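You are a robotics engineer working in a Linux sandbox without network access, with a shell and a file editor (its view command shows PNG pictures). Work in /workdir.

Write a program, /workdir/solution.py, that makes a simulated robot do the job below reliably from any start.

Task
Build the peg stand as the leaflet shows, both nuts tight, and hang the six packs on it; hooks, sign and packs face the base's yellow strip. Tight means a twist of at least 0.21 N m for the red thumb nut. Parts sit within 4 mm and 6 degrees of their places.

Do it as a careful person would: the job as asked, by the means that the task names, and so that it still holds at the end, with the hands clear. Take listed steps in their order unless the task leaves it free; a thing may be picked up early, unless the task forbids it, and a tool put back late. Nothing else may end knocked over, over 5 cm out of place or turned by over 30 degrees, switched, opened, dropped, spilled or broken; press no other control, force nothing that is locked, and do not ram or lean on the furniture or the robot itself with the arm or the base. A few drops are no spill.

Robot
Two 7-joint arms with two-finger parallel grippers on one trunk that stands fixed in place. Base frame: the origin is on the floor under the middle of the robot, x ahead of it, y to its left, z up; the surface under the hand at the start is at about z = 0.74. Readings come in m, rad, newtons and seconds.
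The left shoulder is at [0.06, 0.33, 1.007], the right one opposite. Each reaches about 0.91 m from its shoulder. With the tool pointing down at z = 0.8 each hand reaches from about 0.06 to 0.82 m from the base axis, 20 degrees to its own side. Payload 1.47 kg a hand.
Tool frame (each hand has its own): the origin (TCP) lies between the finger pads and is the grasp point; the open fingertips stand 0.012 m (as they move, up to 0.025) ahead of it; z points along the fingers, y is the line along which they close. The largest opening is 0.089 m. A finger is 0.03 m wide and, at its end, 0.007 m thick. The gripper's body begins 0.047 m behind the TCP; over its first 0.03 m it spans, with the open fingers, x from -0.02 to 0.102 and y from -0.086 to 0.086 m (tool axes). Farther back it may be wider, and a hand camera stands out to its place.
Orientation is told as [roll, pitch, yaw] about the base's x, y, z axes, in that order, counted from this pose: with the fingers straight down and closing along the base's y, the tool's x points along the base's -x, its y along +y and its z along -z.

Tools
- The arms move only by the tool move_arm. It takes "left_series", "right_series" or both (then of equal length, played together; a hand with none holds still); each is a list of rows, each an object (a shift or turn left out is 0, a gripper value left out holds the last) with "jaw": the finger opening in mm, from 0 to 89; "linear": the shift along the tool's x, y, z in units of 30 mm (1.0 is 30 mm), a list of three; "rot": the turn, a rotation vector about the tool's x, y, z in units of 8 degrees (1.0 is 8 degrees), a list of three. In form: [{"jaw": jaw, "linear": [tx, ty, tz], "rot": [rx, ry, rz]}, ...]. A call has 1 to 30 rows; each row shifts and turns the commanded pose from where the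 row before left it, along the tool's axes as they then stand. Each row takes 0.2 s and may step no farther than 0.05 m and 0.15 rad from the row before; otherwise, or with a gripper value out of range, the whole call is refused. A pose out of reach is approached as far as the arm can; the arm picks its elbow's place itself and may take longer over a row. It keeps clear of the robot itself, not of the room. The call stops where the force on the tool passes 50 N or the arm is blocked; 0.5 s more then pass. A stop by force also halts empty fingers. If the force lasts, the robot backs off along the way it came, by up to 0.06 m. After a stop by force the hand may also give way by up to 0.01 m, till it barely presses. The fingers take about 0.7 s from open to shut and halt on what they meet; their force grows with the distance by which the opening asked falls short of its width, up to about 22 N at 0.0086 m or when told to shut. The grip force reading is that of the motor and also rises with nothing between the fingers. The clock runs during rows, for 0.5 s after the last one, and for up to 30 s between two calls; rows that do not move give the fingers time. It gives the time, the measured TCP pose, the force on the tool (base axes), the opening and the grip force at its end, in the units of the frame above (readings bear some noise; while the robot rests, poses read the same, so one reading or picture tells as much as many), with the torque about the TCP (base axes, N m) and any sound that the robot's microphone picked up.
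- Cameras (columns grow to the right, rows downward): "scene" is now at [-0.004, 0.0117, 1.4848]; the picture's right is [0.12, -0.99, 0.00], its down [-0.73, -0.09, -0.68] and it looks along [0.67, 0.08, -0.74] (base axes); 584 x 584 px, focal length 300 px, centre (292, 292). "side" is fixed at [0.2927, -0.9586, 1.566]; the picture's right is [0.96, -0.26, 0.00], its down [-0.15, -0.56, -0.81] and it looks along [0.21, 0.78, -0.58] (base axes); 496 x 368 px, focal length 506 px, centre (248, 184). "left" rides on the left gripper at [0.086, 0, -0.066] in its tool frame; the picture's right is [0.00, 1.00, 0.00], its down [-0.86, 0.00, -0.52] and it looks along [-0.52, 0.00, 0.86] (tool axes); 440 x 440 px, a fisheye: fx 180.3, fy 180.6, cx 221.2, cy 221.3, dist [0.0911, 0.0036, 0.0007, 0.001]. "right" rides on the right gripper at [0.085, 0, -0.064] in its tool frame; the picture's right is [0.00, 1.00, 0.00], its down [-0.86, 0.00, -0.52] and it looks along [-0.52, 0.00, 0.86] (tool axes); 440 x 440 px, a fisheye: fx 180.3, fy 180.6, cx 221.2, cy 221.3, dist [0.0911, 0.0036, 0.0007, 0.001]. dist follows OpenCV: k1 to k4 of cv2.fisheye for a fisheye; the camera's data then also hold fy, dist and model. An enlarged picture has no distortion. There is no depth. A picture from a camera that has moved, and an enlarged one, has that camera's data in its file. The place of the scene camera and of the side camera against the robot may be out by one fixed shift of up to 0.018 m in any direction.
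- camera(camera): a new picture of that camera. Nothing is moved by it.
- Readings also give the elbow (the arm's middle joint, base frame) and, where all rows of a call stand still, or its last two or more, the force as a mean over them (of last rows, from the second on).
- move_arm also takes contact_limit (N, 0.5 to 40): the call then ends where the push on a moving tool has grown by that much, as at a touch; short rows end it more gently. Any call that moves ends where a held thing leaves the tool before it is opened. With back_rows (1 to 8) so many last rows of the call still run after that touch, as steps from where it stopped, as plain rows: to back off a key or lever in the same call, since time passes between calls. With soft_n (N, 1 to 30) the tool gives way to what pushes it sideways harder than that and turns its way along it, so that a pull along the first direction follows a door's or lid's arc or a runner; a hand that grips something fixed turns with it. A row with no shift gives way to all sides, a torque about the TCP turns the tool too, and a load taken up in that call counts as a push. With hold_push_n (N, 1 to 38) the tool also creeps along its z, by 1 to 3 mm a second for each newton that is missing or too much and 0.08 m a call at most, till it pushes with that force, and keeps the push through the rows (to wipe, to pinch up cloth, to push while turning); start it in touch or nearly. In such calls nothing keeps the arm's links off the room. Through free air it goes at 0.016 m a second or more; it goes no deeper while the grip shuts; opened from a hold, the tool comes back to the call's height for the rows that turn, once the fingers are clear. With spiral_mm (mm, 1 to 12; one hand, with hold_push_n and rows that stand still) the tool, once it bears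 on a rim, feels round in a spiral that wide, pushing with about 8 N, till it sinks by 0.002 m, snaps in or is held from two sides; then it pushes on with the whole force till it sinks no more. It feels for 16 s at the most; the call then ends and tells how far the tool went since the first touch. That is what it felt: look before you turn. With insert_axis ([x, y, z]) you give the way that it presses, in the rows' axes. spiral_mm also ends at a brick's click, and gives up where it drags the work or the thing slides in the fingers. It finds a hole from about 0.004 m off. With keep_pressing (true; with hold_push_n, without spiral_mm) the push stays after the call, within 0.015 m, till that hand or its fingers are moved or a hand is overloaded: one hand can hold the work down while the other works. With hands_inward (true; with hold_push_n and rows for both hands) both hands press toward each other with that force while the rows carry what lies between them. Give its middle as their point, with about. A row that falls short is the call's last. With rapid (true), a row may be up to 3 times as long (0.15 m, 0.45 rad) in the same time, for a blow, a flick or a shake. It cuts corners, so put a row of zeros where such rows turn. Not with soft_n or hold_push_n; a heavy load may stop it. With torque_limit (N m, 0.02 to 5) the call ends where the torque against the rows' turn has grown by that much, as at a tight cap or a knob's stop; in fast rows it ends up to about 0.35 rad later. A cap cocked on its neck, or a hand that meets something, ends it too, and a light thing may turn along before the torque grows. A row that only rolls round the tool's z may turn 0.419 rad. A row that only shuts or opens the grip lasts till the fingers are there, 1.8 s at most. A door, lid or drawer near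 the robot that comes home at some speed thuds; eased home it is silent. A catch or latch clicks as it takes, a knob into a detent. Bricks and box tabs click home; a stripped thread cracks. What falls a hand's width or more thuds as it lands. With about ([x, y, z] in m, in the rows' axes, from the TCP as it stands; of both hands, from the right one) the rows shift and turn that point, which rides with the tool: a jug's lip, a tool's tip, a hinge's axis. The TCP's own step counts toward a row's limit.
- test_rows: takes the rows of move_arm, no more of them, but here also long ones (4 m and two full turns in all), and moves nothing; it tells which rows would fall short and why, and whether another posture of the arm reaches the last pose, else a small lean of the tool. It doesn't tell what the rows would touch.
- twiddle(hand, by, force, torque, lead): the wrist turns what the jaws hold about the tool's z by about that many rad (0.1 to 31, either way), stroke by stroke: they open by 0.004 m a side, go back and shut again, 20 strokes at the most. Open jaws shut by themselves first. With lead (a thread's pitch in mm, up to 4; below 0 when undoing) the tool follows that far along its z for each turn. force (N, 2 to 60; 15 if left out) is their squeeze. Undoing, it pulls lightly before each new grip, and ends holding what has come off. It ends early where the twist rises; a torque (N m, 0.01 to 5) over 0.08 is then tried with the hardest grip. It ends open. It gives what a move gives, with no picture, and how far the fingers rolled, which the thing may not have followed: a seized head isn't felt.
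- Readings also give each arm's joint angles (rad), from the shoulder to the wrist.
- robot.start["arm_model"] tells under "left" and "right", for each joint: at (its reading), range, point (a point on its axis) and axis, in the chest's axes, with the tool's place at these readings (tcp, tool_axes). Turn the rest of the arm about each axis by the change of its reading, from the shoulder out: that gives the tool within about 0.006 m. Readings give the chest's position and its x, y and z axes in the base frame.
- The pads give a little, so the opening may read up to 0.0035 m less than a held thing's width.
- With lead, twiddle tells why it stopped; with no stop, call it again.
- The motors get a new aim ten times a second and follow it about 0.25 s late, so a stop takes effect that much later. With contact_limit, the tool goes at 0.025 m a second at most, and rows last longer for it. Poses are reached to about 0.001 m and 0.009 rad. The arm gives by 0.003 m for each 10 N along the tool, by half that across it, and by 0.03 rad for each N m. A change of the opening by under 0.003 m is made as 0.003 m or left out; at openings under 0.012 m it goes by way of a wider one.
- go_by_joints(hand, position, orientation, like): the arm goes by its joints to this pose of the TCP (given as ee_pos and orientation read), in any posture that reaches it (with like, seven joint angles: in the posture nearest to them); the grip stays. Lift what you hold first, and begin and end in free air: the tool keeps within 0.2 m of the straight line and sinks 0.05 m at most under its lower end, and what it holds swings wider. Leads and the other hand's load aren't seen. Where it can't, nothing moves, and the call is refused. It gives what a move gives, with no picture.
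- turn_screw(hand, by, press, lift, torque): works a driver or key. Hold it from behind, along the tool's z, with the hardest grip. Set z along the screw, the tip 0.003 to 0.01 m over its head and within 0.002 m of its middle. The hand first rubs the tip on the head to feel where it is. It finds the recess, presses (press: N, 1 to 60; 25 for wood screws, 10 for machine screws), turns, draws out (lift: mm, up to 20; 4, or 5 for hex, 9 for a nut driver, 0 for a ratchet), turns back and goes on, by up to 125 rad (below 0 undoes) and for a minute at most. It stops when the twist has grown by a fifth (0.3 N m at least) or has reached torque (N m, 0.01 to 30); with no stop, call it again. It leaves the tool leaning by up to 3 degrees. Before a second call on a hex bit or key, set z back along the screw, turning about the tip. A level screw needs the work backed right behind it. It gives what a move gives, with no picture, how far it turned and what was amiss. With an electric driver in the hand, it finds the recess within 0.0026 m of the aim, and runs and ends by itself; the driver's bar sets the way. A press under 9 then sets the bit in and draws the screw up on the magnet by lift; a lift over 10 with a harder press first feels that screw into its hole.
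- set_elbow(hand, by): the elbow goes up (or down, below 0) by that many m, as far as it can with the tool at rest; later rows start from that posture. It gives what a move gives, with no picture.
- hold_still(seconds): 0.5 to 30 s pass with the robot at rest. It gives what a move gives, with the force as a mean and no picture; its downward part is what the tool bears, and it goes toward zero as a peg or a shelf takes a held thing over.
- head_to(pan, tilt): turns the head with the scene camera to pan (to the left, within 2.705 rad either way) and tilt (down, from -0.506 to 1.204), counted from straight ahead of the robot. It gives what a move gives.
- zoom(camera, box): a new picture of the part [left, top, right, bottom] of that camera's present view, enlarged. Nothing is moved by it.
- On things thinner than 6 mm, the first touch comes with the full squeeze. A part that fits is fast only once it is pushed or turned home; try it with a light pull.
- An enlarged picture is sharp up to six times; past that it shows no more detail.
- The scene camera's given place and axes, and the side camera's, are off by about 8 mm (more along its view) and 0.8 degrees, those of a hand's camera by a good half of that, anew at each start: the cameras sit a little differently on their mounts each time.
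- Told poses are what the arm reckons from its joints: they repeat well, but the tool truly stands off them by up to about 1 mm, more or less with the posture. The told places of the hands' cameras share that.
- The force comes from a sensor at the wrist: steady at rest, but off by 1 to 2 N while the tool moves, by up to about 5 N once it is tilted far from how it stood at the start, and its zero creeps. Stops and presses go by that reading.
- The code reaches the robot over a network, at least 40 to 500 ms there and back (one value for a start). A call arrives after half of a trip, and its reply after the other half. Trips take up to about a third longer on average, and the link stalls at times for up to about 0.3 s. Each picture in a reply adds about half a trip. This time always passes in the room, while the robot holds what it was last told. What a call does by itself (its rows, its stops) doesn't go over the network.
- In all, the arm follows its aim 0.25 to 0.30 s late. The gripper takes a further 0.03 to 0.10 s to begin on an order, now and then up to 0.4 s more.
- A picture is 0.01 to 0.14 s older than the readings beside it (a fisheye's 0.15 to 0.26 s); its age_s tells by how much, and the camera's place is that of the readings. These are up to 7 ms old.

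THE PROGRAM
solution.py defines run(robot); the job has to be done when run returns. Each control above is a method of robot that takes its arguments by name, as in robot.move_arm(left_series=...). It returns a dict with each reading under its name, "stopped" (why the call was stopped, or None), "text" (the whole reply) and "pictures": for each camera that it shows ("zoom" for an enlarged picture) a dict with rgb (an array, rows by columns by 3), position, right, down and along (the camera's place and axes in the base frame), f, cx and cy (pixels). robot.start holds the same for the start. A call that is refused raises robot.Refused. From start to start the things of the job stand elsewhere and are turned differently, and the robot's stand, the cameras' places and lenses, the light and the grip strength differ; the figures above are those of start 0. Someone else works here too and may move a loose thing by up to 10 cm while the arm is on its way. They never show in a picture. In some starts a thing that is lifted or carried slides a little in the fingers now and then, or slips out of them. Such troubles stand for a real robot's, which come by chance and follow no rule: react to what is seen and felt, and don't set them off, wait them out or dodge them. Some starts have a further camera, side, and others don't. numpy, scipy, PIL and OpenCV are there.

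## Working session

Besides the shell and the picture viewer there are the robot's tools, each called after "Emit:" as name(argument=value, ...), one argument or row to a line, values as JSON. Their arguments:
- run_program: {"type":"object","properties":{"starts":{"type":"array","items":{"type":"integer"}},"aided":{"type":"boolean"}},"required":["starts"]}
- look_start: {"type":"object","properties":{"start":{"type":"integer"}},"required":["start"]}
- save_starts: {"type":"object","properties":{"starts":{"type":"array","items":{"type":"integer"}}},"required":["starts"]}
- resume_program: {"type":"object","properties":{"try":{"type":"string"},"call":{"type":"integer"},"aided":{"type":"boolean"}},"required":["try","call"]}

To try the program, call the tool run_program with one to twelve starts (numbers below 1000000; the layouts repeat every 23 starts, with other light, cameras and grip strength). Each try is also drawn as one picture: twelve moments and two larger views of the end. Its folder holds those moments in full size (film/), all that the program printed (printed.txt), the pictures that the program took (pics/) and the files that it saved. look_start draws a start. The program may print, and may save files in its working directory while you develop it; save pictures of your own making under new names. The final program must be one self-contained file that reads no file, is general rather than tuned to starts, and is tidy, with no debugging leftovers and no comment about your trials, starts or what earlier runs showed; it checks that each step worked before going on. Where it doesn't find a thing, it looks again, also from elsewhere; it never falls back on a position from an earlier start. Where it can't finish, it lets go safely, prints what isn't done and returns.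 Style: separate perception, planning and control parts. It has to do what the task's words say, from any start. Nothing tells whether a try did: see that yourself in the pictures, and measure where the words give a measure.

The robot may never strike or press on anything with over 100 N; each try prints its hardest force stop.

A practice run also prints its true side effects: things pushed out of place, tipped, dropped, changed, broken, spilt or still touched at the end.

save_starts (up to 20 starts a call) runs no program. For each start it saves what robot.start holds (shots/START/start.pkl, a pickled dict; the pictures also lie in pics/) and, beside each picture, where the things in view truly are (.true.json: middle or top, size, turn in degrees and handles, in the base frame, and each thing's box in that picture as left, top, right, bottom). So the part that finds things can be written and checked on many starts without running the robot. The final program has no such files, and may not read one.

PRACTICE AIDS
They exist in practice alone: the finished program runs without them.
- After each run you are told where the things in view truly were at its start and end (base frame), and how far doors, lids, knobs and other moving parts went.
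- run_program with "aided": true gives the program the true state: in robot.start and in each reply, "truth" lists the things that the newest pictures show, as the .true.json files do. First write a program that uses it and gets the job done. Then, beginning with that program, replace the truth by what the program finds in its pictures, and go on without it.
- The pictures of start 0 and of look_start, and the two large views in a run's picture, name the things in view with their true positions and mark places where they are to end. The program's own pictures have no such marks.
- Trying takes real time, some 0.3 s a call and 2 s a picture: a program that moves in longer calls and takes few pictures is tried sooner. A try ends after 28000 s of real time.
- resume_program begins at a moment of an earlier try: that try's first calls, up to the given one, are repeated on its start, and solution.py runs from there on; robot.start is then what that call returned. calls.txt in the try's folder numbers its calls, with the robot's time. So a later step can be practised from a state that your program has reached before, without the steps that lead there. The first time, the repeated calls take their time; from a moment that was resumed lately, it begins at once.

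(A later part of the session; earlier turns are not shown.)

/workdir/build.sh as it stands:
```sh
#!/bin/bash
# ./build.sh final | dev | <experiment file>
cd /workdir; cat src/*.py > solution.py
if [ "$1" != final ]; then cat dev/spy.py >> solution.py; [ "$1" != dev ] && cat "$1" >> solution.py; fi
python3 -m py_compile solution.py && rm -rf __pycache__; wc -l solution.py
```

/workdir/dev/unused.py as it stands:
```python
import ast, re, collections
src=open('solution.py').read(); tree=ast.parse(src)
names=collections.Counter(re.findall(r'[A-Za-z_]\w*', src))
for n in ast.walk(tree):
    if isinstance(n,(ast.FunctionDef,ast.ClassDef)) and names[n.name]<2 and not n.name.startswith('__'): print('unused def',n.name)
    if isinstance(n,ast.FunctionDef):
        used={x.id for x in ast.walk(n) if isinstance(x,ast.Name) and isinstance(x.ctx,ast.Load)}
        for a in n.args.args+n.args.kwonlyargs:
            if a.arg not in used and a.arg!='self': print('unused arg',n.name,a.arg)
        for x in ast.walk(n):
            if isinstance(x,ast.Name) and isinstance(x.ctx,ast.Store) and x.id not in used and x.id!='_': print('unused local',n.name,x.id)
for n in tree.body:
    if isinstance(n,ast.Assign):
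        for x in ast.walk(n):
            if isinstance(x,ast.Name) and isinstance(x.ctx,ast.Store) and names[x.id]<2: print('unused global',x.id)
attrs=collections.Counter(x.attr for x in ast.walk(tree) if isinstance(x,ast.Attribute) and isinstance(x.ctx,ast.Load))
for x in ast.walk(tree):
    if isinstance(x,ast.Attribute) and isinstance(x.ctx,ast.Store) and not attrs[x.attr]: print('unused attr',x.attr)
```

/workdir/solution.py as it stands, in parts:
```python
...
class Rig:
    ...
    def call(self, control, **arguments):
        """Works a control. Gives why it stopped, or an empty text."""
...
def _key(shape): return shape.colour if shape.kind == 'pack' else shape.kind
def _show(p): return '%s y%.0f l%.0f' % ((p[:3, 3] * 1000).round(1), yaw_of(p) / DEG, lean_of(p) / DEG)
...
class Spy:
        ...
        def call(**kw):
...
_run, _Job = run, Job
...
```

```bash
cd /workdir && cat > dev/x_chaos.py <<'EOF'

def experiment(spy, job):
    rng = np.random.default_rng(int(1e5 * abs(spy.start['left_ee_pos'][0] * spy.start['right_ee_pos'][1])))
    chance = dict(post=0.15, bar=0.3, sign=0.3, hook=0.3, nut=0.15, pack=0.1); drops = collections.Counter(); call = job.rig.call
    def call2(control, **kw):
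        arm = next((a for a in job.rig.arms if a.held and a.name + '_series' in kw), None)
        if control == 'move_arm' and arm and len(kw) == 1 and sys._getframe(3).f_code.co_name in ('travel', 'lift'):
            key, kind = arm.name + '_series', arm.held.kind; rows = kw[key]
            if len(rows) >= 4 and drops[kind] < 1 + (kind in ('hook', 'pack')) and rng.random() < chance[kind] * min(1, 0.2 + len(rows) / 25):
                rows = [dict(r) for r in rows[:rng.integers(len(rows)) + 3]]; rows[max(0, len(rows) - 3)]['jaw'] = min(89, arm.grip.width + 22)
                call(control, **{key: rows}); spy.hold_still(seconds=0.7); call(control, **{key: [{'jaw': arm.grip.squeeze}]}); drops[kind] += 1
                print(' CHAOS #%d' % spy.n, _key(arm.held.shape), _show(arm.held.pose))
                return 'the held thing left the tool'
        return call(control, **kw)
    job.rig.call = call2
    _run(spy)
EOF
./build.sh dev/x_chaos.py; grep -c "def experiment" solution.py; grep -E "align|seen_in" runs/028_start422/log.txt | tail -19 | cut -c1-170
```

```text
2820 solution.py
1
 o0406 seen_in 0.1s right nut m0.88 off[0.9 0.6 0.3]/0 sits  nut e[ 0.6 -0.6  0.3] a4 t0/0
 o0425 align 0.6s slid[-0.7 -0.3 -0.2]/1  green e[ 3.   0.2 -0.1] a1 t1/1; hook e[ 0.1 -0.4 -0.8] a0 t0/2
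 o0440 seen_in 0.1s rear green m0.76 off[ 0.3 -1.8  0.9]/0 sits  green e[-0.2 -0.7  0.1] a0 t0/0
 o0457 align 0.6s slid[-0.4 -0.  -0. ]/0  pink e[0.9 0.2 0.1] a-0 t0/1; hook e[-0.1  0.3 -0.4] a1 t0/1
 o0470 seen_in 0.2s rear pink  m0.76 off[ 1.  -0.7  0.9]/1 sits  pink e[ 0.6 -0.6  0.5] a0 t0/0
 o0487 align 0.7s slid[ 0.1 -0.1  0. ]/0  blue e[2.6 0.2 1.2] a1 t0/0; hook e[ 0.7 -0.3  0.4] a0 t1/0
 o0500 seen_in 0.1s rear blue  m0.76 off[ 1.1 -0.5 -0.3]/1 sits  blue e[ 0.5 -1.5  0.1] a0 t0/0
 o0517 align 0.6s slid[ 0.1 -0.1 -0.1]/0  green e[0.8 0.7 0.6] a0 t0/0; hook e[ 0.1 -0.4 -0.4] a1 t0/2
 o0528 seen_in 0.1s front gree m0.74 off[ 0.5  0.4 -0.6]/1 sits  green e[ 0.5 -0.9 -0. ] a1 t0/0
 o0545 align 0.7s slid[-1.5 -0.6  1.2]/1  pink e[ 2.6  0.3 -1.4] a-0 t1/1; hook e[ 1.  -0.  -0.8] a1 t0/2
 o0559 seen_in 0.2s front pink m0.67 off[ 0.1 -1.9  0.4]/0 sits  pink e[ 0.1 -1.2  0.5] a0 t0/1
 o0579 align 0.7s slid[-0.1 -0.1 -0. ]/0  blue e[ 1.   0.4 -0.2] a-0 t0/1; hook e[ 0.8 -0.2 -1. ] a1 t0/2
 o0591 seen_in 0.2s front blue m0.67 off[ 0.8 -1.   0.9]/1 sits  blue e[-0.1 -1.2  0.8] a0 t0/0
 o0600 seen_in 0.1s rear green m0.76 off[ 1.2 -4.5  0.7]/1 OFF  green e[-2.6 -1.4  0.2] a0 t0/1
 o0602 seen_in 0.2s front gree m0.68 off[ 0.8 -1.   0.5]/1 sits  green e[-0.9 -1.1  1. ] a1 t0/0
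 o0608 seen_in 0.2s rear pink  m0.80 off[0.2 0.5 1.6]/1 sits  pink e[ 1.2 -1.2  1.1] a1 t0/1
 o0612 seen_in 0.2s front pink m0.67 off[ 0.1 -1.6 -0.3]/1 sits  pink e[ 0.3 -1.3  0.2] a0 t0/1
 o0616 seen_in 0.1s rear blue  m0.79 off[ 0.7 -3.3  2.2]/0 OFF  blue e[-2.7 -1.   1.2] a1 t0/1
 o0620 seen_in 0.2s front blue m0.66 off[ 0.6 -1.3  1.4]/0 sits  blue e[-0.4 -1.   1.4] a0 t0/0
```

Emit:
run_program(
  starts=[418,419,420,421,423,426],
  aided=true,
)

```text
start 418: the program ran to its end; ended at 3221 s after 1376 calls; force stops 0; side effects: none; picture: runs/029_start418/film.png
truly, at the start (base frame, m): peg stand base middle [0.553, 0.037, 0.762], turned -92.0 degrees; white post middle [0.59, 0.36, 0.842], turned -89.0 degrees; white post middle [0.592, 0.27, 0.842], turned -89.0 degrees; cross bar middle [0.307, 0.128, 0.748], turned -93.0 degrees; header sign middle [0.402, -0.003, 0.766], turned -107.0 degrees; peg hook middle [0.48, 0.372, 0.775], turned -89.0 degrees; green hand wipes pack middle [0.469, -0.277, 0.798], turned -88.0 degrees; green hand wipes pack middle [0.599, -0.367, 0.798], turned -93.0 degrees; peg hook middle [0.481, 0.312, 0.775], turned -89.0 degrees; pink face wipes pack middle [0.469, -0.367, 0.798], turned -88.0 degrees; pink face wipes pack middle [0.534, -0.277, 0.798], turned -93.0 degrees; peg hook middle [0.482, 0.252, 0.775], turned -89.0 degrees; blue lens wipes pack middle [0.599, -0.277, 0.798], turned -88.0 degrees; blue lens wipes pack middle [0.534, -0.367, 0.798], turned -93.0 degrees; red thumb nut middle [0.463, 0.432, 0.748], turned 1.0 degrees; red thumb nut middle [0.418, 0.426, 0.748], turned 114.0 degrees
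truly, at the end (base frame, m): peg stand base middle [0.553, 0.037, 0.762], turned -92.0 degrees; white post middle [0.587, -0.095, 0.84], turned -94.0 degrees; white post middle [0.598, 0.165, 0.84], turned -93.0 degrees; cross bar middle [0.592, 0.034, 0.903], turned -93.0 degrees; header sign middle [0.592, 0.034, 0.937], turned -93.0 degrees; peg hook middle [0.566, 0.115, 0.904], turned -93.0 degrees; green hand wipes pack middle [0.569, 0.115, 0.855], turned -92.0 degrees; green hand wipes pack middle [0.546, 0.116, 0.854], turned -92.0 degrees; peg hook middle [0.562, 0.035, 0.904], turned -93.0 degrees; pink face wipes pack middle [0.544, 0.036, 0.854], turned -92.0 degrees; pink face wipes pack middle [0.568, 0.035, 0.855], turned -91.0 degrees; peg hook middle [0.558, -0.044, 0.904], turned -93.0 degrees; blue lens wipes pack middle [0.565, -0.045, 0.855], turned -92.0 degrees; blue lens wipes pack middle [0.541, -0.044, 0.854], turned -93.0 degrees; red thumb nut middle [0.587, -0.095, 0.927], turned 0.0 degrees; red thumb nut middle [0.597, 0.165, 0.927], turned 78.0 degrees

start 419: the program ran to its end; ended at 2227 s after 1076 calls; force stops 0; side effects: none; picture: runs/029_start419/film.png
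truly, at the start (base frame, m): peg stand base middle [0.532, 0.02, 0.762], turned 79.0 degrees; white post middle [0.563, 0.394, 0.842], turned -88.0 degrees; white post middle [0.566, 0.304, 0.842], turned -88.0 degrees; cross bar middle [0.327, 0.046, 0.748], turned -93.0 degrees; header sign middle [0.401, 0.006, 0.766], turned -92.0 degrees; peg hook middle [0.453, 0.406, 0.775], turned -88.0 degrees; green hand wipes pack middle [0.305, -0.24, 0.798], turned -88.0 degrees; green hand wipes pack middle [0.435, -0.33, 0.798], turned -93.0 degrees; peg hook middle [0.455, 0.346, 0.775], turned -88.0 degrees; pink face wipes pack middle [0.305, -0.33, 0.798], turned -88.0 degrees; pink face wipes pack middle [0.37, -0.24, 0.798], turned -93.0 degrees; peg hook middle [0.456, 0.286, 0.775], turned -88.0 degrees; blue lens wipes pack middle [0.435, -0.24, 0.798], turned -88.0 degrees; blue lens wipes pack middle [0.37, -0.33, 0.798], turned -93.0 degrees; red thumb nut middle [0.642, 0.414, 0.748], turned 159.0 degrees; red thumb nut middle [0.261, 0.082, 0.748], turned -126.0 degrees
truly, at the end (base frame, m): peg stand base middle [0.531, 0.02, 0.762], turned 78.0 degrees; white post middle [0.518, 0.155, 0.84], turned -103.0 degrees; white post middle [0.465, -0.099, 0.84], turned -102.0 degrees; cross bar middle [0.492, 0.028, 0.903], turned -102.0 degrees; header sign middle [0.492, 0.027, 0.937], turned 78.0 degrees; peg hook middle [0.537, 0.1, 0.904], turned 78.0 degrees; green hand wipes pack middle [0.527, -0.061, 0.854], turned 79.0 degrees; green hand wipes pack middle [0.505, -0.056, 0.855], turned 79.0 degrees; peg hook middle [0.505, -0.056, 0.904], turned 78.0 degrees; pink face wipes pack middle [0.519, 0.022, 0.855], turned 79.0 degrees; pink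 face wipes pack middle [0.543, 0.017, 0.854], turned 80.0 degrees; peg hook middle [0.521, 0.022, 0.904], turned 78.0 degrees; blue lens wipes pack middle [0.535, 0.101, 0.855], turned 78.0 degrees; blue lens wipes pack middle [0.558, 0.095, 0.854], turned 79.0 degrees; red thumb nut middle [0.519, 0.155, 0.927], turned 147.0 degrees; red thumb nut middle [0.465, -0.099, 0.927], turned -76.0 degrees

start 420: the program ran to its end; ended at 8656 s after 3700 calls; force stops 0; side effects: none; picture: runs/029_start420/film.png
truly, at the start (base frame, m): peg stand base middle [0.628, 0.067, 0.762], turned 92.0 degrees; white post middle [0.623, 0.44, 0.842], turned -79.0 degrees; white post middle [0.641, 0.352, 0.842], turned -79.0 degrees; cross bar middle [0.428, -0.184, 0.748], turned -87.0 degrees; header sign middle [0.502, 0.053, 0.766], turned -99.0 degrees; peg hook middle [0.512, 0.433, 0.775], turned -79.0 degrees; green hand wipes pack middle [0.542, -0.237, 0.798], turned -59.0 degrees; green hand wipes pack middle [0.699, -0.253, 0.798], turned -64.0 degrees; peg hook middle [0.524, 0.374, 0.775], turned -79.0 degrees; pink face wipes pack middle [0.585, -0.316, 0.798], turned -59.0 degrees; pink face wipes pack middle [0.599, -0.205, 0.798], turned -64.0 degrees; peg hook middle [0.536, 0.315, 0.775], turned -79.0 degrees; blue lens wipes pack middle [0.656, -0.174, 0.798], turned -59.0 degrees; blue lens wipes pack middle [0.642, -0.284, 0.798], turned -64.0 degrees; red thumb nut middle [0.535, 0.255, 0.748], turned -112.0 degrees; red thumb nut middle [0.641, 0.314, 0.76], turned 96.0 degrees
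truly, at the end (base frame, m): peg stand base middle [0.521, 0.014, 0.762], turned 107.0 degrees; white post middle [0.445, 0.127, 0.84], turned -74.0 degrees; white post middle [0.521, -0.121, 0.84], turned -163.0 degrees; cross bar middle [0.483, 0.002, 0.903], turned -73.0 degrees; header sign middle [0.483, 0.002, 0.937], turned 107.0 degrees; peg hook middle [0.513, 0.011, 0.904], turned 107.0 degrees; green hand wipes pack middle [0.554, -0.06, 0.854], turned 106.0 degrees; green hand wipes pack middle [0.532, -0.067, 0.855], turned 106.0 degrees; peg hook middle [0.536, -0.065, 0.904], turned 107.0 degrees; pink face wipes pack middle [0.508, 0.01, 0.855], turned 107.0 degrees; pink face wipes pack middle [0.531, 0.018, 0.854], turned 106.0 degrees; peg hook middle [0.489, 0.088, 0.904], turned 107.0 degrees; blue lens wipes pack middle [0.485, 0.086, 0.855], turned 106.0 degrees; blue lens wipes pack middle [0.509, 0.094, 0.854], turned 107.0 degrees; red thumb nut middle [0.445, 0.127, 0.927], turned -138.0 degrees; red thumb nut middle [0.521, -0.121, 0.927], turned 102.0 degrees

start 421: the program ran to its end; ended at 1585 s after 774 calls; force stops 0; side effects: none; picture: runs/029_start421/film.png
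truly, at the start (base frame, m): peg stand base middle [0.634, -0.045, 0.762], turned -70.0 degrees; white post middle [0.625, 0.305, 0.842], turned -98.0 degrees; white post middle [0.612, 0.216, 0.842], turned -98.0 degrees; cross bar middle [0.407, -0.061, 0.748], turned -83.0 degrees; header sign middle [0.475, -0.023, 0.766], turned -88.0 degrees; peg hook middle [0.518, 0.336, 0.775], turned -98.0 degrees; green hand wipes pack middle [0.487, -0.299, 0.798], turned -103.0 degrees; green hand wipes pack middle [0.59, -0.419, 0.798], turned -108.0 degrees; peg hook middle [0.51, 0.277, 0.775], turned -98.0 degrees; pink face wipes pack middle [0.464, -0.386, 0.798], turned -103.0 degrees; pink face wipes pack middle [0.55, -0.315, 0.798], turned -108.0 degrees; peg hook middle [0.501, 0.217, 0.775], turned -98.0 degrees; blue lens wipes pack middle [0.613, -0.332, 0.798], turned -103.0 degrees; blue lens wipes pack middle [0.527, -0.402, 0.798], turned -108.0 degrees; red thumb nut middle [0.713, 0.296, 0.748], turned 47.0 degrees; red thumb nut middle [0.738, 0.152, 0.748], turned -93.0 degrees
truly, at the end (base frame, m): peg stand base middle [0.595, -0.02, 0.762], turned -82.0 degrees; white post middle [0.616, 0.114, 0.84], turned -83.0 degrees; white post middle [0.654, -0.143, 0.84], turned -82.0 degrees; cross bar middle [0.634, -0.014, 0.903], turned -82.0 degrees; header sign middle [0.636, -0.013, 0.937], turned -82.0 degrees; peg hook middle [0.616, -0.097, 0.904], turned -82.0 degrees; green hand wipes pack middle [0.572, 0.058, 0.854], turned -84.0 degrees; green hand wipes pack middle [0.597, 0.061, 0.855], turned -82.0 degrees; peg hook middle [0.604, -0.018, 0.904], turned -82.0 degrees; pink face wipes pack middle [0.583, -0.021, 0.854], turned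 -81.0 degrees; pink face wipes pack middle [0.608, -0.017, 0.855], turned -82.0 degrees; peg hook middle [0.593, 0.061, 0.904], turned -82.0 degrees; blue lens wipes pack middle [0.619, -0.097, 0.855], turned -82.0 degrees; blue lens wipes pack middle [0.596, -0.1, 0.854], turned -82.0 degrees; red thumb nut middle [0.616, 0.114, 0.927], turned 46.0 degrees; red thumb nut middle [0.653, -0.143, 0.927], turned -123.0 degrees

start 423: the program ran to its end; ended at 1263 s after 658 calls; force stops 0; side effects: none; picture: runs/029_start423/film.png
truly, at the start (base frame, m): peg stand base middle [0.551, 0.085, 0.762], turned -75.0 degrees; white post middle [0.56, 0.41, 0.842], turned -90.0 degrees; white post middle [0.56, 0.32, 0.842], turned -90.0 degrees; cross bar middle [0.297, 0.054, 0.748], turned 96.0 degrees; header sign middle [0.392, 0.069, 0.766], turned -88.0 degrees; peg hook middle [0.45, 0.425, 0.775], turned -90.0 degrees; green hand wipes pack middle [0.442, -0.199, 0.798], turned -73.0 degrees; green hand wipes pack middle [0.592, -0.251, 0.798], turned -78.0 degrees; peg hook middle [0.45, 0.365, 0.775], turned -90.0 degrees; pink face wipes pack middle [0.466, -0.286, 0.798], turned -73.0 degrees; pink face wipes pack middle [0.505, -0.182, 0.798], turned -78.0 degrees; peg hook middle [0.45, 0.305, 0.775], turned -90.0 degrees; blue lens wipes pack middle [0.568, -0.164, 0.798], turned -73.0 degrees; blue lens wipes pack middle [0.529, -0.268, 0.798], turned -78.0 degrees; red thumb nut middle [0.318, 0.289, 0.754], turned 88.0 degrees; red thumb nut middle [0.403, 0.503, 0.748], turned 60.0 degrees
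truly, at the end (base frame, m): peg stand base middle [0.551, 0.085, 0.762], turned -75.0 degrees; white post middle [0.622, -0.03, 0.84], turned -166.0 degrees; white post middle [0.556, 0.22, 0.84], turned -76.0 degrees; cross bar middle [0.59, 0.095, 0.903], turned 105.0 degrees; header sign middle [0.59, 0.094, 0.937], turned -75.0 degrees; peg hook middle [0.581, 0.01, 0.904], turned -75.0 degrees; green hand wipes pack middle [0.542, 0.165, 0.855], turned -75.0 degrees; green hand wipes pack middle [0.516, 0.158, 0.854], turned -75.0 degrees; peg hook middle [0.54, 0.164, 0.904], turned -75.0 degrees; pink face wipes pack middle [0.539, 0.082, 0.854], turned -75.0 degrees; pink face wipes pack middle [0.563, 0.088, 0.855], turned -75.0 degrees; peg hook middle [0.56, 0.087, 0.904], turned -75.0 degrees; blue lens wipes pack middle [0.582, 0.011, 0.855], turned -75.0 degrees; blue lens wipes pack middle [0.561, 0.005, 0.854], turned -75.0 degrees; red thumb nut middle [0.622, -0.03, 0.927], turned 105.0 degrees; red thumb nut middle [0.555, 0.22, 0.927], turned -43.0 degrees

start 426: the program ran to its end; ended at 1886 s after 997 calls; force stops 0; side effects: none; picture: runs/029_start426/film.png
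truly, at the start (base frame, m): peg stand base middle [0.719, 0.044, 0.762], turned -83.0 degrees; white post middle [0.696, 0.424, 0.842], turned -77.0 degrees; white post middle [0.716, 0.336, 0.842], turned -77.0 degrees; cross bar middle [0.483, 0.014, 0.748], turned -98.0 degrees; header sign middle [0.576, 0.044, 0.766], turned 86.0 degrees; peg hook middle [0.585, 0.414, 0.775], turned -77.0 degrees; green hand wipes pack middle [0.563, -0.211, 0.798], turned -84.0 degrees; green hand wipes pack middle [0.699, -0.29, 0.798], turned -89.0 degrees; peg hook middle [0.598, 0.356, 0.775], turned -77.0 degrees; pink face wipes pack middle [0.57, -0.301, 0.798], turned -84.0 degrees; pink face wipes pack middle [0.628, -0.206, 0.798], turned -89.0 degrees; peg hook middle [0.611, 0.297, 0.775], turned -77.0 degrees; blue lens wipes pack middle [0.692, -0.201, 0.798], turned -84.0 degrees; blue lens wipes pack middle [0.635, -0.296, 0.798], turned -89.0 degrees; red thumb nut middle [0.792, 0.45, 0.748], turned -34.0 degrees; red thumb nut middle [0.471, 0.331, 0.754], turned 100.0 degrees
truly, at the end (base frame, m): peg stand base middle [0.616, 0.042, 0.762], turned -96.0 degrees; white post middle [0.668, 0.168, 0.841], turned -95.0 degrees; white post middle [0.642, -0.092, 0.841], turned -6.0 degrees; cross bar middle [0.655, 0.038, 0.903], turned -95.0 degrees; header sign middle [0.654, 0.038, 0.938], turned -96.0 degrees; peg hook middle [0.624, 0.041, 0.903], turned -95.0 degrees; green hand wipes pack middle [0.639, 0.12, 0.855], turned -95.0 degrees; green hand wipes pack middle [0.614, 0.123, 0.854], turned -96.0 degrees; peg hook middle [0.632, 0.12, 0.903], turned -95.0 degrees; pink face wipes pack middle [0.607, 0.042, 0.854], turned -95.0 degrees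; pink face wipes pack middle [0.629, 0.04, 0.855], turned -95.0 degrees; peg hook middle [0.617, -0.038, 0.903], turned -95.0 degrees; blue lens wipes pack middle [0.624, -0.039, 0.855], turned -96.0 degrees; blue lens wipes pack middle [0.599, -0.037, 0.854], turned -96.0 degrees; red thumb nut middle [0.667, 0.168, 0.927], turned -5.0 degrees; red thumb nut middle [0.641, -0.092, 0.927], turned 134.0 degrees
```

```bash
cd /workdir; for s in 418 419 421 423 426; do echo "-- $s"; grep -E "CHAOS|MISHAP #|BUG|NUDGE|little off|Not done|built|left the" runs/029_start$s/log.txt | cut -c1-130; done
```

```text
-- 418
 CHAOS #108 post [496.  238.9 830.5] y-135 l3
 MISHAP #108 Mishap('the post slipped')
 CHAOS #204 hook [549.2 191.  974.2] y-90 l0
 MISHAP #204 Mishap('the hook slipped')
 CHAOS #236 hook [510.7 311.6 817.8] y-89 l0
 MISHAP #236 Mishap('the hook slipped')
 MISHAP #327 Mishap('the fingers did not close on the hook as they should')
 MISHAP #563 Mishap('the left hand was stopped')
 CHAOS #568 sign [419.5  20.2 776.5] y-90 l0
 CHAOS #708 nut [587.7 -93.4 952.4] y-93 l0
 MISHAP #708 Mishap('the nut slipped')
 MISHAP #749 Mishap('there is no way for the left hand')
 CHAOS #902 green [ 555.1 -168.   975.5] y77 l30
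 MISHAP #902 Mishap('the pack slipped')
 MISHAP #1054 Mishap('the pack is not where it was')
   #1243 2995s R 4  [369.2 -23.9 802.9] y-60 t55 F[ 0.9 -0.4 -0.4] w52.8 J[ 0.2  0.4  0.2  2.3  1.1  1.1 -2.6] row 4: the held thi
 MISHAP #1243 Mishap('the pack slipped')
The peg stand is built and stocked.
-- 419
   #165 290s L 30  [484.9 285.7 908.1] y-89 t1 F[-0.1  0.6 -0.7] w0.0 J[ 0.  -0.1  0.1  2.3  0.   0.9  1.7] row 4: the held thing 
 MISHAP #165 Mishap('the hook slipped')
 CHAOS #239 hook [477.4  49.  973.4] y121 l0
 MISHAP #239 Mishap('the hook slipped')
 CHAOS #274 hook [475.4 112.5 974.9] y-156 l0
 MISHAP #274 Mishap('the hook slipped')
 MISHAP #397 Mishap('the hook for the green packs does not go in')
 CHAOS #596 sign [400.2   4.4 895. ] y-91 l0
 MISHAP #596 Mishap('the sign slipped')
 CHAOS #731 green [ 511.  -139.2  968.4] y175 l17
 MISHAP #731 Mishap('the pack slipped')
 CHAOS #804 pink [ 588.4 -157.   877.4] y105 l4
 MISHAP #804 Mishap('the pack slipped')
 MISHAP #919 Mishap('the pack is not where it was')
The peg stand is built and stocked.
-- 421
 CHAOS #205 hook [530.1 211.1 906.4] y-100 l1
 MISHAP #205 Mishap('the hook slipped')
 CHAOS #267 hook [548.1 328.8 952.3] y-99 l0
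 MISHAP #267 Mishap('the hook slipped')
 CHAOS #497 green [ 390.5 -239.6  787.1] y-94 l1
 MISHAP #497 Mishap('the pack slipped')
 MISHAP #621 Mishap('there is no way for the right hand')
The peg stand is built and stocked.
-- 423
 MISHAP #150 Mishap('the cross bar is not to be seen in its place')
 MISHAP #321 Mishap('the fingers did not close on the nut as they should')
The peg stand is built and stocked.
-- 426
 CHAOS #77 sign [741.  228.7 785.2] y-0 l0
 MISHAP #77 Mishap('the sign slipped')
 CHAOS #192 bar [654.3  37.1 953.8] y85 l0
 MISHAP #192 Mishap('the bar slipped')
 CHAOS #260 hook [621.9 362.  974.7] y-81 l0
 MISHAP #260 Mishap('the hook slipped')
 CHAOS #296 hook [622.8 193.1 974.4] y-89 l0
 MISHAP #296 Mishap('the hook slipped')
 MISHAP #588 Mishap('the fingers did not close on the nut as they should')
 CHAOS #758 blue [ 691.4 -201.1  778.8] y-84 l0
 MISHAP #758 Mishap('the right hand was stopped')
 CHAOS #833 green [ 699.2 -289.4  779.2] y-89 l0
 MISHAP #833 Mishap('the right hand was stopped')
The peg stand is built and stocked.
```

```bash
cd /workdir && grep -E "CHAOS|MISHAP #|BUG|NUDGE|little off|Not done|built|left the|HOP" runs/029_start420/log.txt | cut -c1-170
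```

```text
 HOP right sign [500.9  54.  740. ] y-99 l0 -> [ 520. -405.  740.] y180 l0 table grip [ 0.   0.  40.5] y0 t0 w3 c0.0 cpu 36
 CHAOS #76 sign [502.2  53.6 765.4] y-99 l0
 MISHAP #76 Mishap('the right hand was stopped')
 HOP right sign [495.7  18.3 743.8] y-91 l5 -> [ 520. -405.  740.] y180 l0 table grip [ 0.   0.  40.5] y0 t0 w3 c0.0 cpu 55
 HOP left post [644.1 352.4 752. ] y-79 l0 -> [ 518.5 -120.5  750. ] y-163 l0 slot grip [  0.    0.  141.2] y0 t0 w16 c0.0 cpu 69
 HOP left post [626.8 440.7 752. ] y-79 l0 -> [445.2 127.8 750. ] y-73 l0 slot grip [  0.    0.  141.2] y0 t0 w16 c0.0 cpu 71
 CHAOS #203 post [443.5 128.6 805.5] y-74 l0
 MISHAP #203 Mishap('the post slipped')
 MISHAP #458 Mishap('no part for the right post is found within reach')
 MISHAP #713 Mishap('no part for the right post is found within reach')
 MISHAP #981 Mishap('no part for the right post is found within reach')
 MISHAP #1222 Mishap('no part for the right post is found within reach')
 MISHAP #1461 Mishap('no part for the right post is found within reach')
 MISHAP #1708 Mishap('no part for the right post is found within reach')
 MISHAP #1975 Mishap('no part for the right post is found within reach')
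 HOP left post [468.  179.5 741.2] y-172 l0 -> [445.2 127.8 750. ] y-163 l0 slot grip [  0.    0.  141.2] y0 t0 w16 c0.0 cpu 1011
 HOP left post [443.3 127.3 751.1] y99 l0 -> [444.1 127.9 750. ] y107 l0 slot grip [  0.    0.  141.2] y0 t0 w16 c0.0 cpu 1013
 MISHAP #2157 Mishap('the post slipped')
 HOP left post [394.6  15.6 741.4] y89 l0 -> [444.1 127.9 750. ] y107 l0 slot grip [  0.    0.  141.2] y0 t0 w16 c0.0 cpu 1048
 HOP right bar [ 425.3 -181.8  740. ] y93 l0 -> [481.2   3.  895. ] y107 l0 slot grip [ 0.   0.  26.8] y0 t0 w25 c0.0 cpu 1050
 HOP left hook [557.3 381.5 783.1] y-79 l0 -> [504.8 -72.7 911. ] y107 l0 slot grip [ 0.   0.  17.1] y0 t0 w26 c0.0 cpu 1053
 HOP left hook [546.  440.8 783. ] y-79 l1 -> [482.5   5.  911. ] y106 l0 slot grip [ 0.   0.  17.1] y0 t0 w26 c0.0 cpu 1056
 HOP left hook [570.7 323.8 781.2] y-77 l4 -> [459.6  81.7 911. ] y106 l0 slot grip [ 0.   0.  17.1] y0 t0 w26 c0.0 cpu 1058
   #2350 5525s L 30  [565.6 321.3 941.8] y-80 t1 F[-0.8 -0.2  1.8] w0.0 J[ 0.2  0.1 -0.1  1.9  0.   1.1  1.7] row 5: the held thing left the tool 
 MISHAP #2350 Mishap('the hook slipped')
 HOP left hook [556.  209.6 751.5] y-84 l89 -> [ 431.9 -101.3  750. ] y-120 l90 table grip [-19.1   0.    5. ] y180 t90 w26 c1.2 cpu 1072
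 HOP right hook [ 432.2 -100.7  748.5] y114 l91 -> [459.6  81.7 911. ] y106 l0 slot grip [-24.9   0.    2.5] y180 t55 w26 c1.7 cpu 1090
 CHAOS #2421 hook [458.9 -25.6 988. ] y31 l74
 MISHAP #2421 Mishap('the hook slipped')
 HOP right hook [385.4  30.1 758. ] y-25 l4 -> [459.6  81.7 911. ] y106 l0 slot grip [-3.5  0.  16.8] y0 t10 w26 c0.0 cpu 1096
 CHAOS #2456 hook [441.9  69.4 974.2] y160 l10
 MISHAP #2456 Mishap('the hook slipped')
 HOP right hook [403.3 145.6 758.4] y157 l4 -> [459.6  81.7 911. ] y106 l0 slot grip [ 6.9  0.  15.9] y180 t20 w26 c0.0 cpu 1103
 HOP right sign [ 518.  -405.1  740.4] y179 l0 -> [481.7   4.8 911. ] y106 l0 slot grip [ 0.   0.  40.5] y0 t0 w3 c0.0 cpu 1106
 HOP left nut [535.3 256.  741. ] y99 l0 -> [ 518.5 -120.3  919. ] y106 l0 slot grip [ 0.  0. 28.] y0 t0 w28 c0.0 cpu 1110
 MISHAP #2544 Mishap('the left hand was stopped')
 HOP left nut [640.1 313.4 754.8] y77 l0 -> [ 518.5 -120.3  919. ] y106 l0 slot grip [ 0.  0. 28.] y0 t0 w28 c0.0 cpu 1120
 HOP left nut [526.3 260.8 742.3] y101 l0 -> [445.9 129.6 919. ] y106 l0 slot grip [ 0.  0. 28.] y0 t0 w28 c0.0 cpu 1123
 CHAOS #2608 nut [526.8 260.4 776.9] y101 l0
 MISHAP #2608 Mishap('the nut slipped')
 HOP left nut [527.  260.7 741.9] y101 l0 -> [445.9 129.6 919. ] y106 l0 slot grip [ 0.  0. 28.] y0 t0 w28 c0.0 cpu 1133
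 HOP right green [ 696.1 -254.4  744. ] y-64 l0 -> [531.1 -65.7 800.5] y107 l0 slot grip [ 0.  -2.9 87.7] y90 t15 w55 c0.0 cpu 1135
 HOP right pink [ 582.5 -316.3  743.9] y-60 l0 -> [507.7  11.3 800.5] y107 l0 slot grip [ 0.  -1.3 88. ] y90 t8 w55 c0.0 cpu 1139
 HOP right blue [ 654.4 -175.   744. ] y-59 l0 -> [484.8  87.9 800.5] y107 l0 slot grip [ 0.  -1.3 88. ] y90 t8 w55 c0.0 cpu 1143
 HOP right green [ 539.6 -236.5  744. ] y-59 l0 -> [554.2 -58.3 800.5] y107 l0 slot grip [ 0.  -7.5 88.1] y90 t0 w55 c0.4 cpu 1150
 HOP right pink [ 596.8 -205.5  744. ] y-65 l0 -> [531.3  18.3 800.5] y107 l0 slot grip [ 0.  -3.5 88.1] y90 t0 w55 c0.2 cpu 1153
 HOP right blue [ 639.7 -285.5  744. ] y-64 l0 -> [508.5  95.  800.5] y107 l0 slot grip [ 0.  -3.5 88.1] y90 t0 w55 c0.2 cpu 1157
 CHAOS #2841 blue [550.9 107.2 868.5] y107 l0
 MISHAP #2841 Mishap('the pack slipped')
 MISHAP #2989 Mishap('no part for the front blue pack is found within reach')
 MISHAP #3136 Mishap('no part for the front blue pack is found within reach')
 MISHAP #3281 Mishap('no part for the front blue pack is found within reach')
 MISHAP #3426 Mishap('no part for the front blue pack is found within reach')
 MISHAP #3572 Mishap('no part for the front blue pack is found within reach')
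 HOP left blue [560.1 105.  758.3] y-78 l21 -> [640. 130. 740.] y-30 l0 table grip [ 0.   9.7 85.2] y-90 t25 w55 c0.2 cpu 1611
 MISHAP #3621 Mishap('the pack is not where it was')
 HOP left blue [535.7 117.9 751.4] y106 l0 -> [508.5  95.  800.5] y107 l0 slot grip [  0.  -12.3  83.5] y90 t25 w55 c0.4 cpu 1624
The peg stand is built and stocked.
```

```bash
cd /workdir && cat build.sh && ./build.sh final && grep -c "def experiment" solution.py; wc -l src/*.py solution.py; awk 'length>120' src/*.py | head; python3 dev/unused.py; ls runs | tail -8
```

```text
#!/bin/bash
# ./build.sh final | dev | <experiment file>
cd /workdir; cat src/*.py > solution.py
if [ "$1" != final ]; then cat dev/spy.py >> solution.py; [ "$1" != dev ] && cat "$1" >> solution.py; fi
python3 -m py_compile solution.py && rm -rf __pycache__; wc -l solution.py
2697 solution.py
0
   290 src/a_geometry.py
   302 src/b_parts.py
   491 src/c_vision.py
   247 src/d_world.py
   197 src/e_observer.py
   559 src/f_planning.py
   159 src/g_control.py
   452 src/h_job.py
  2697 solution.py
  5394 total
028_start424
028_start425
029_start418
029_start419
029_start420
029_start421
029_start423
029_start426
```

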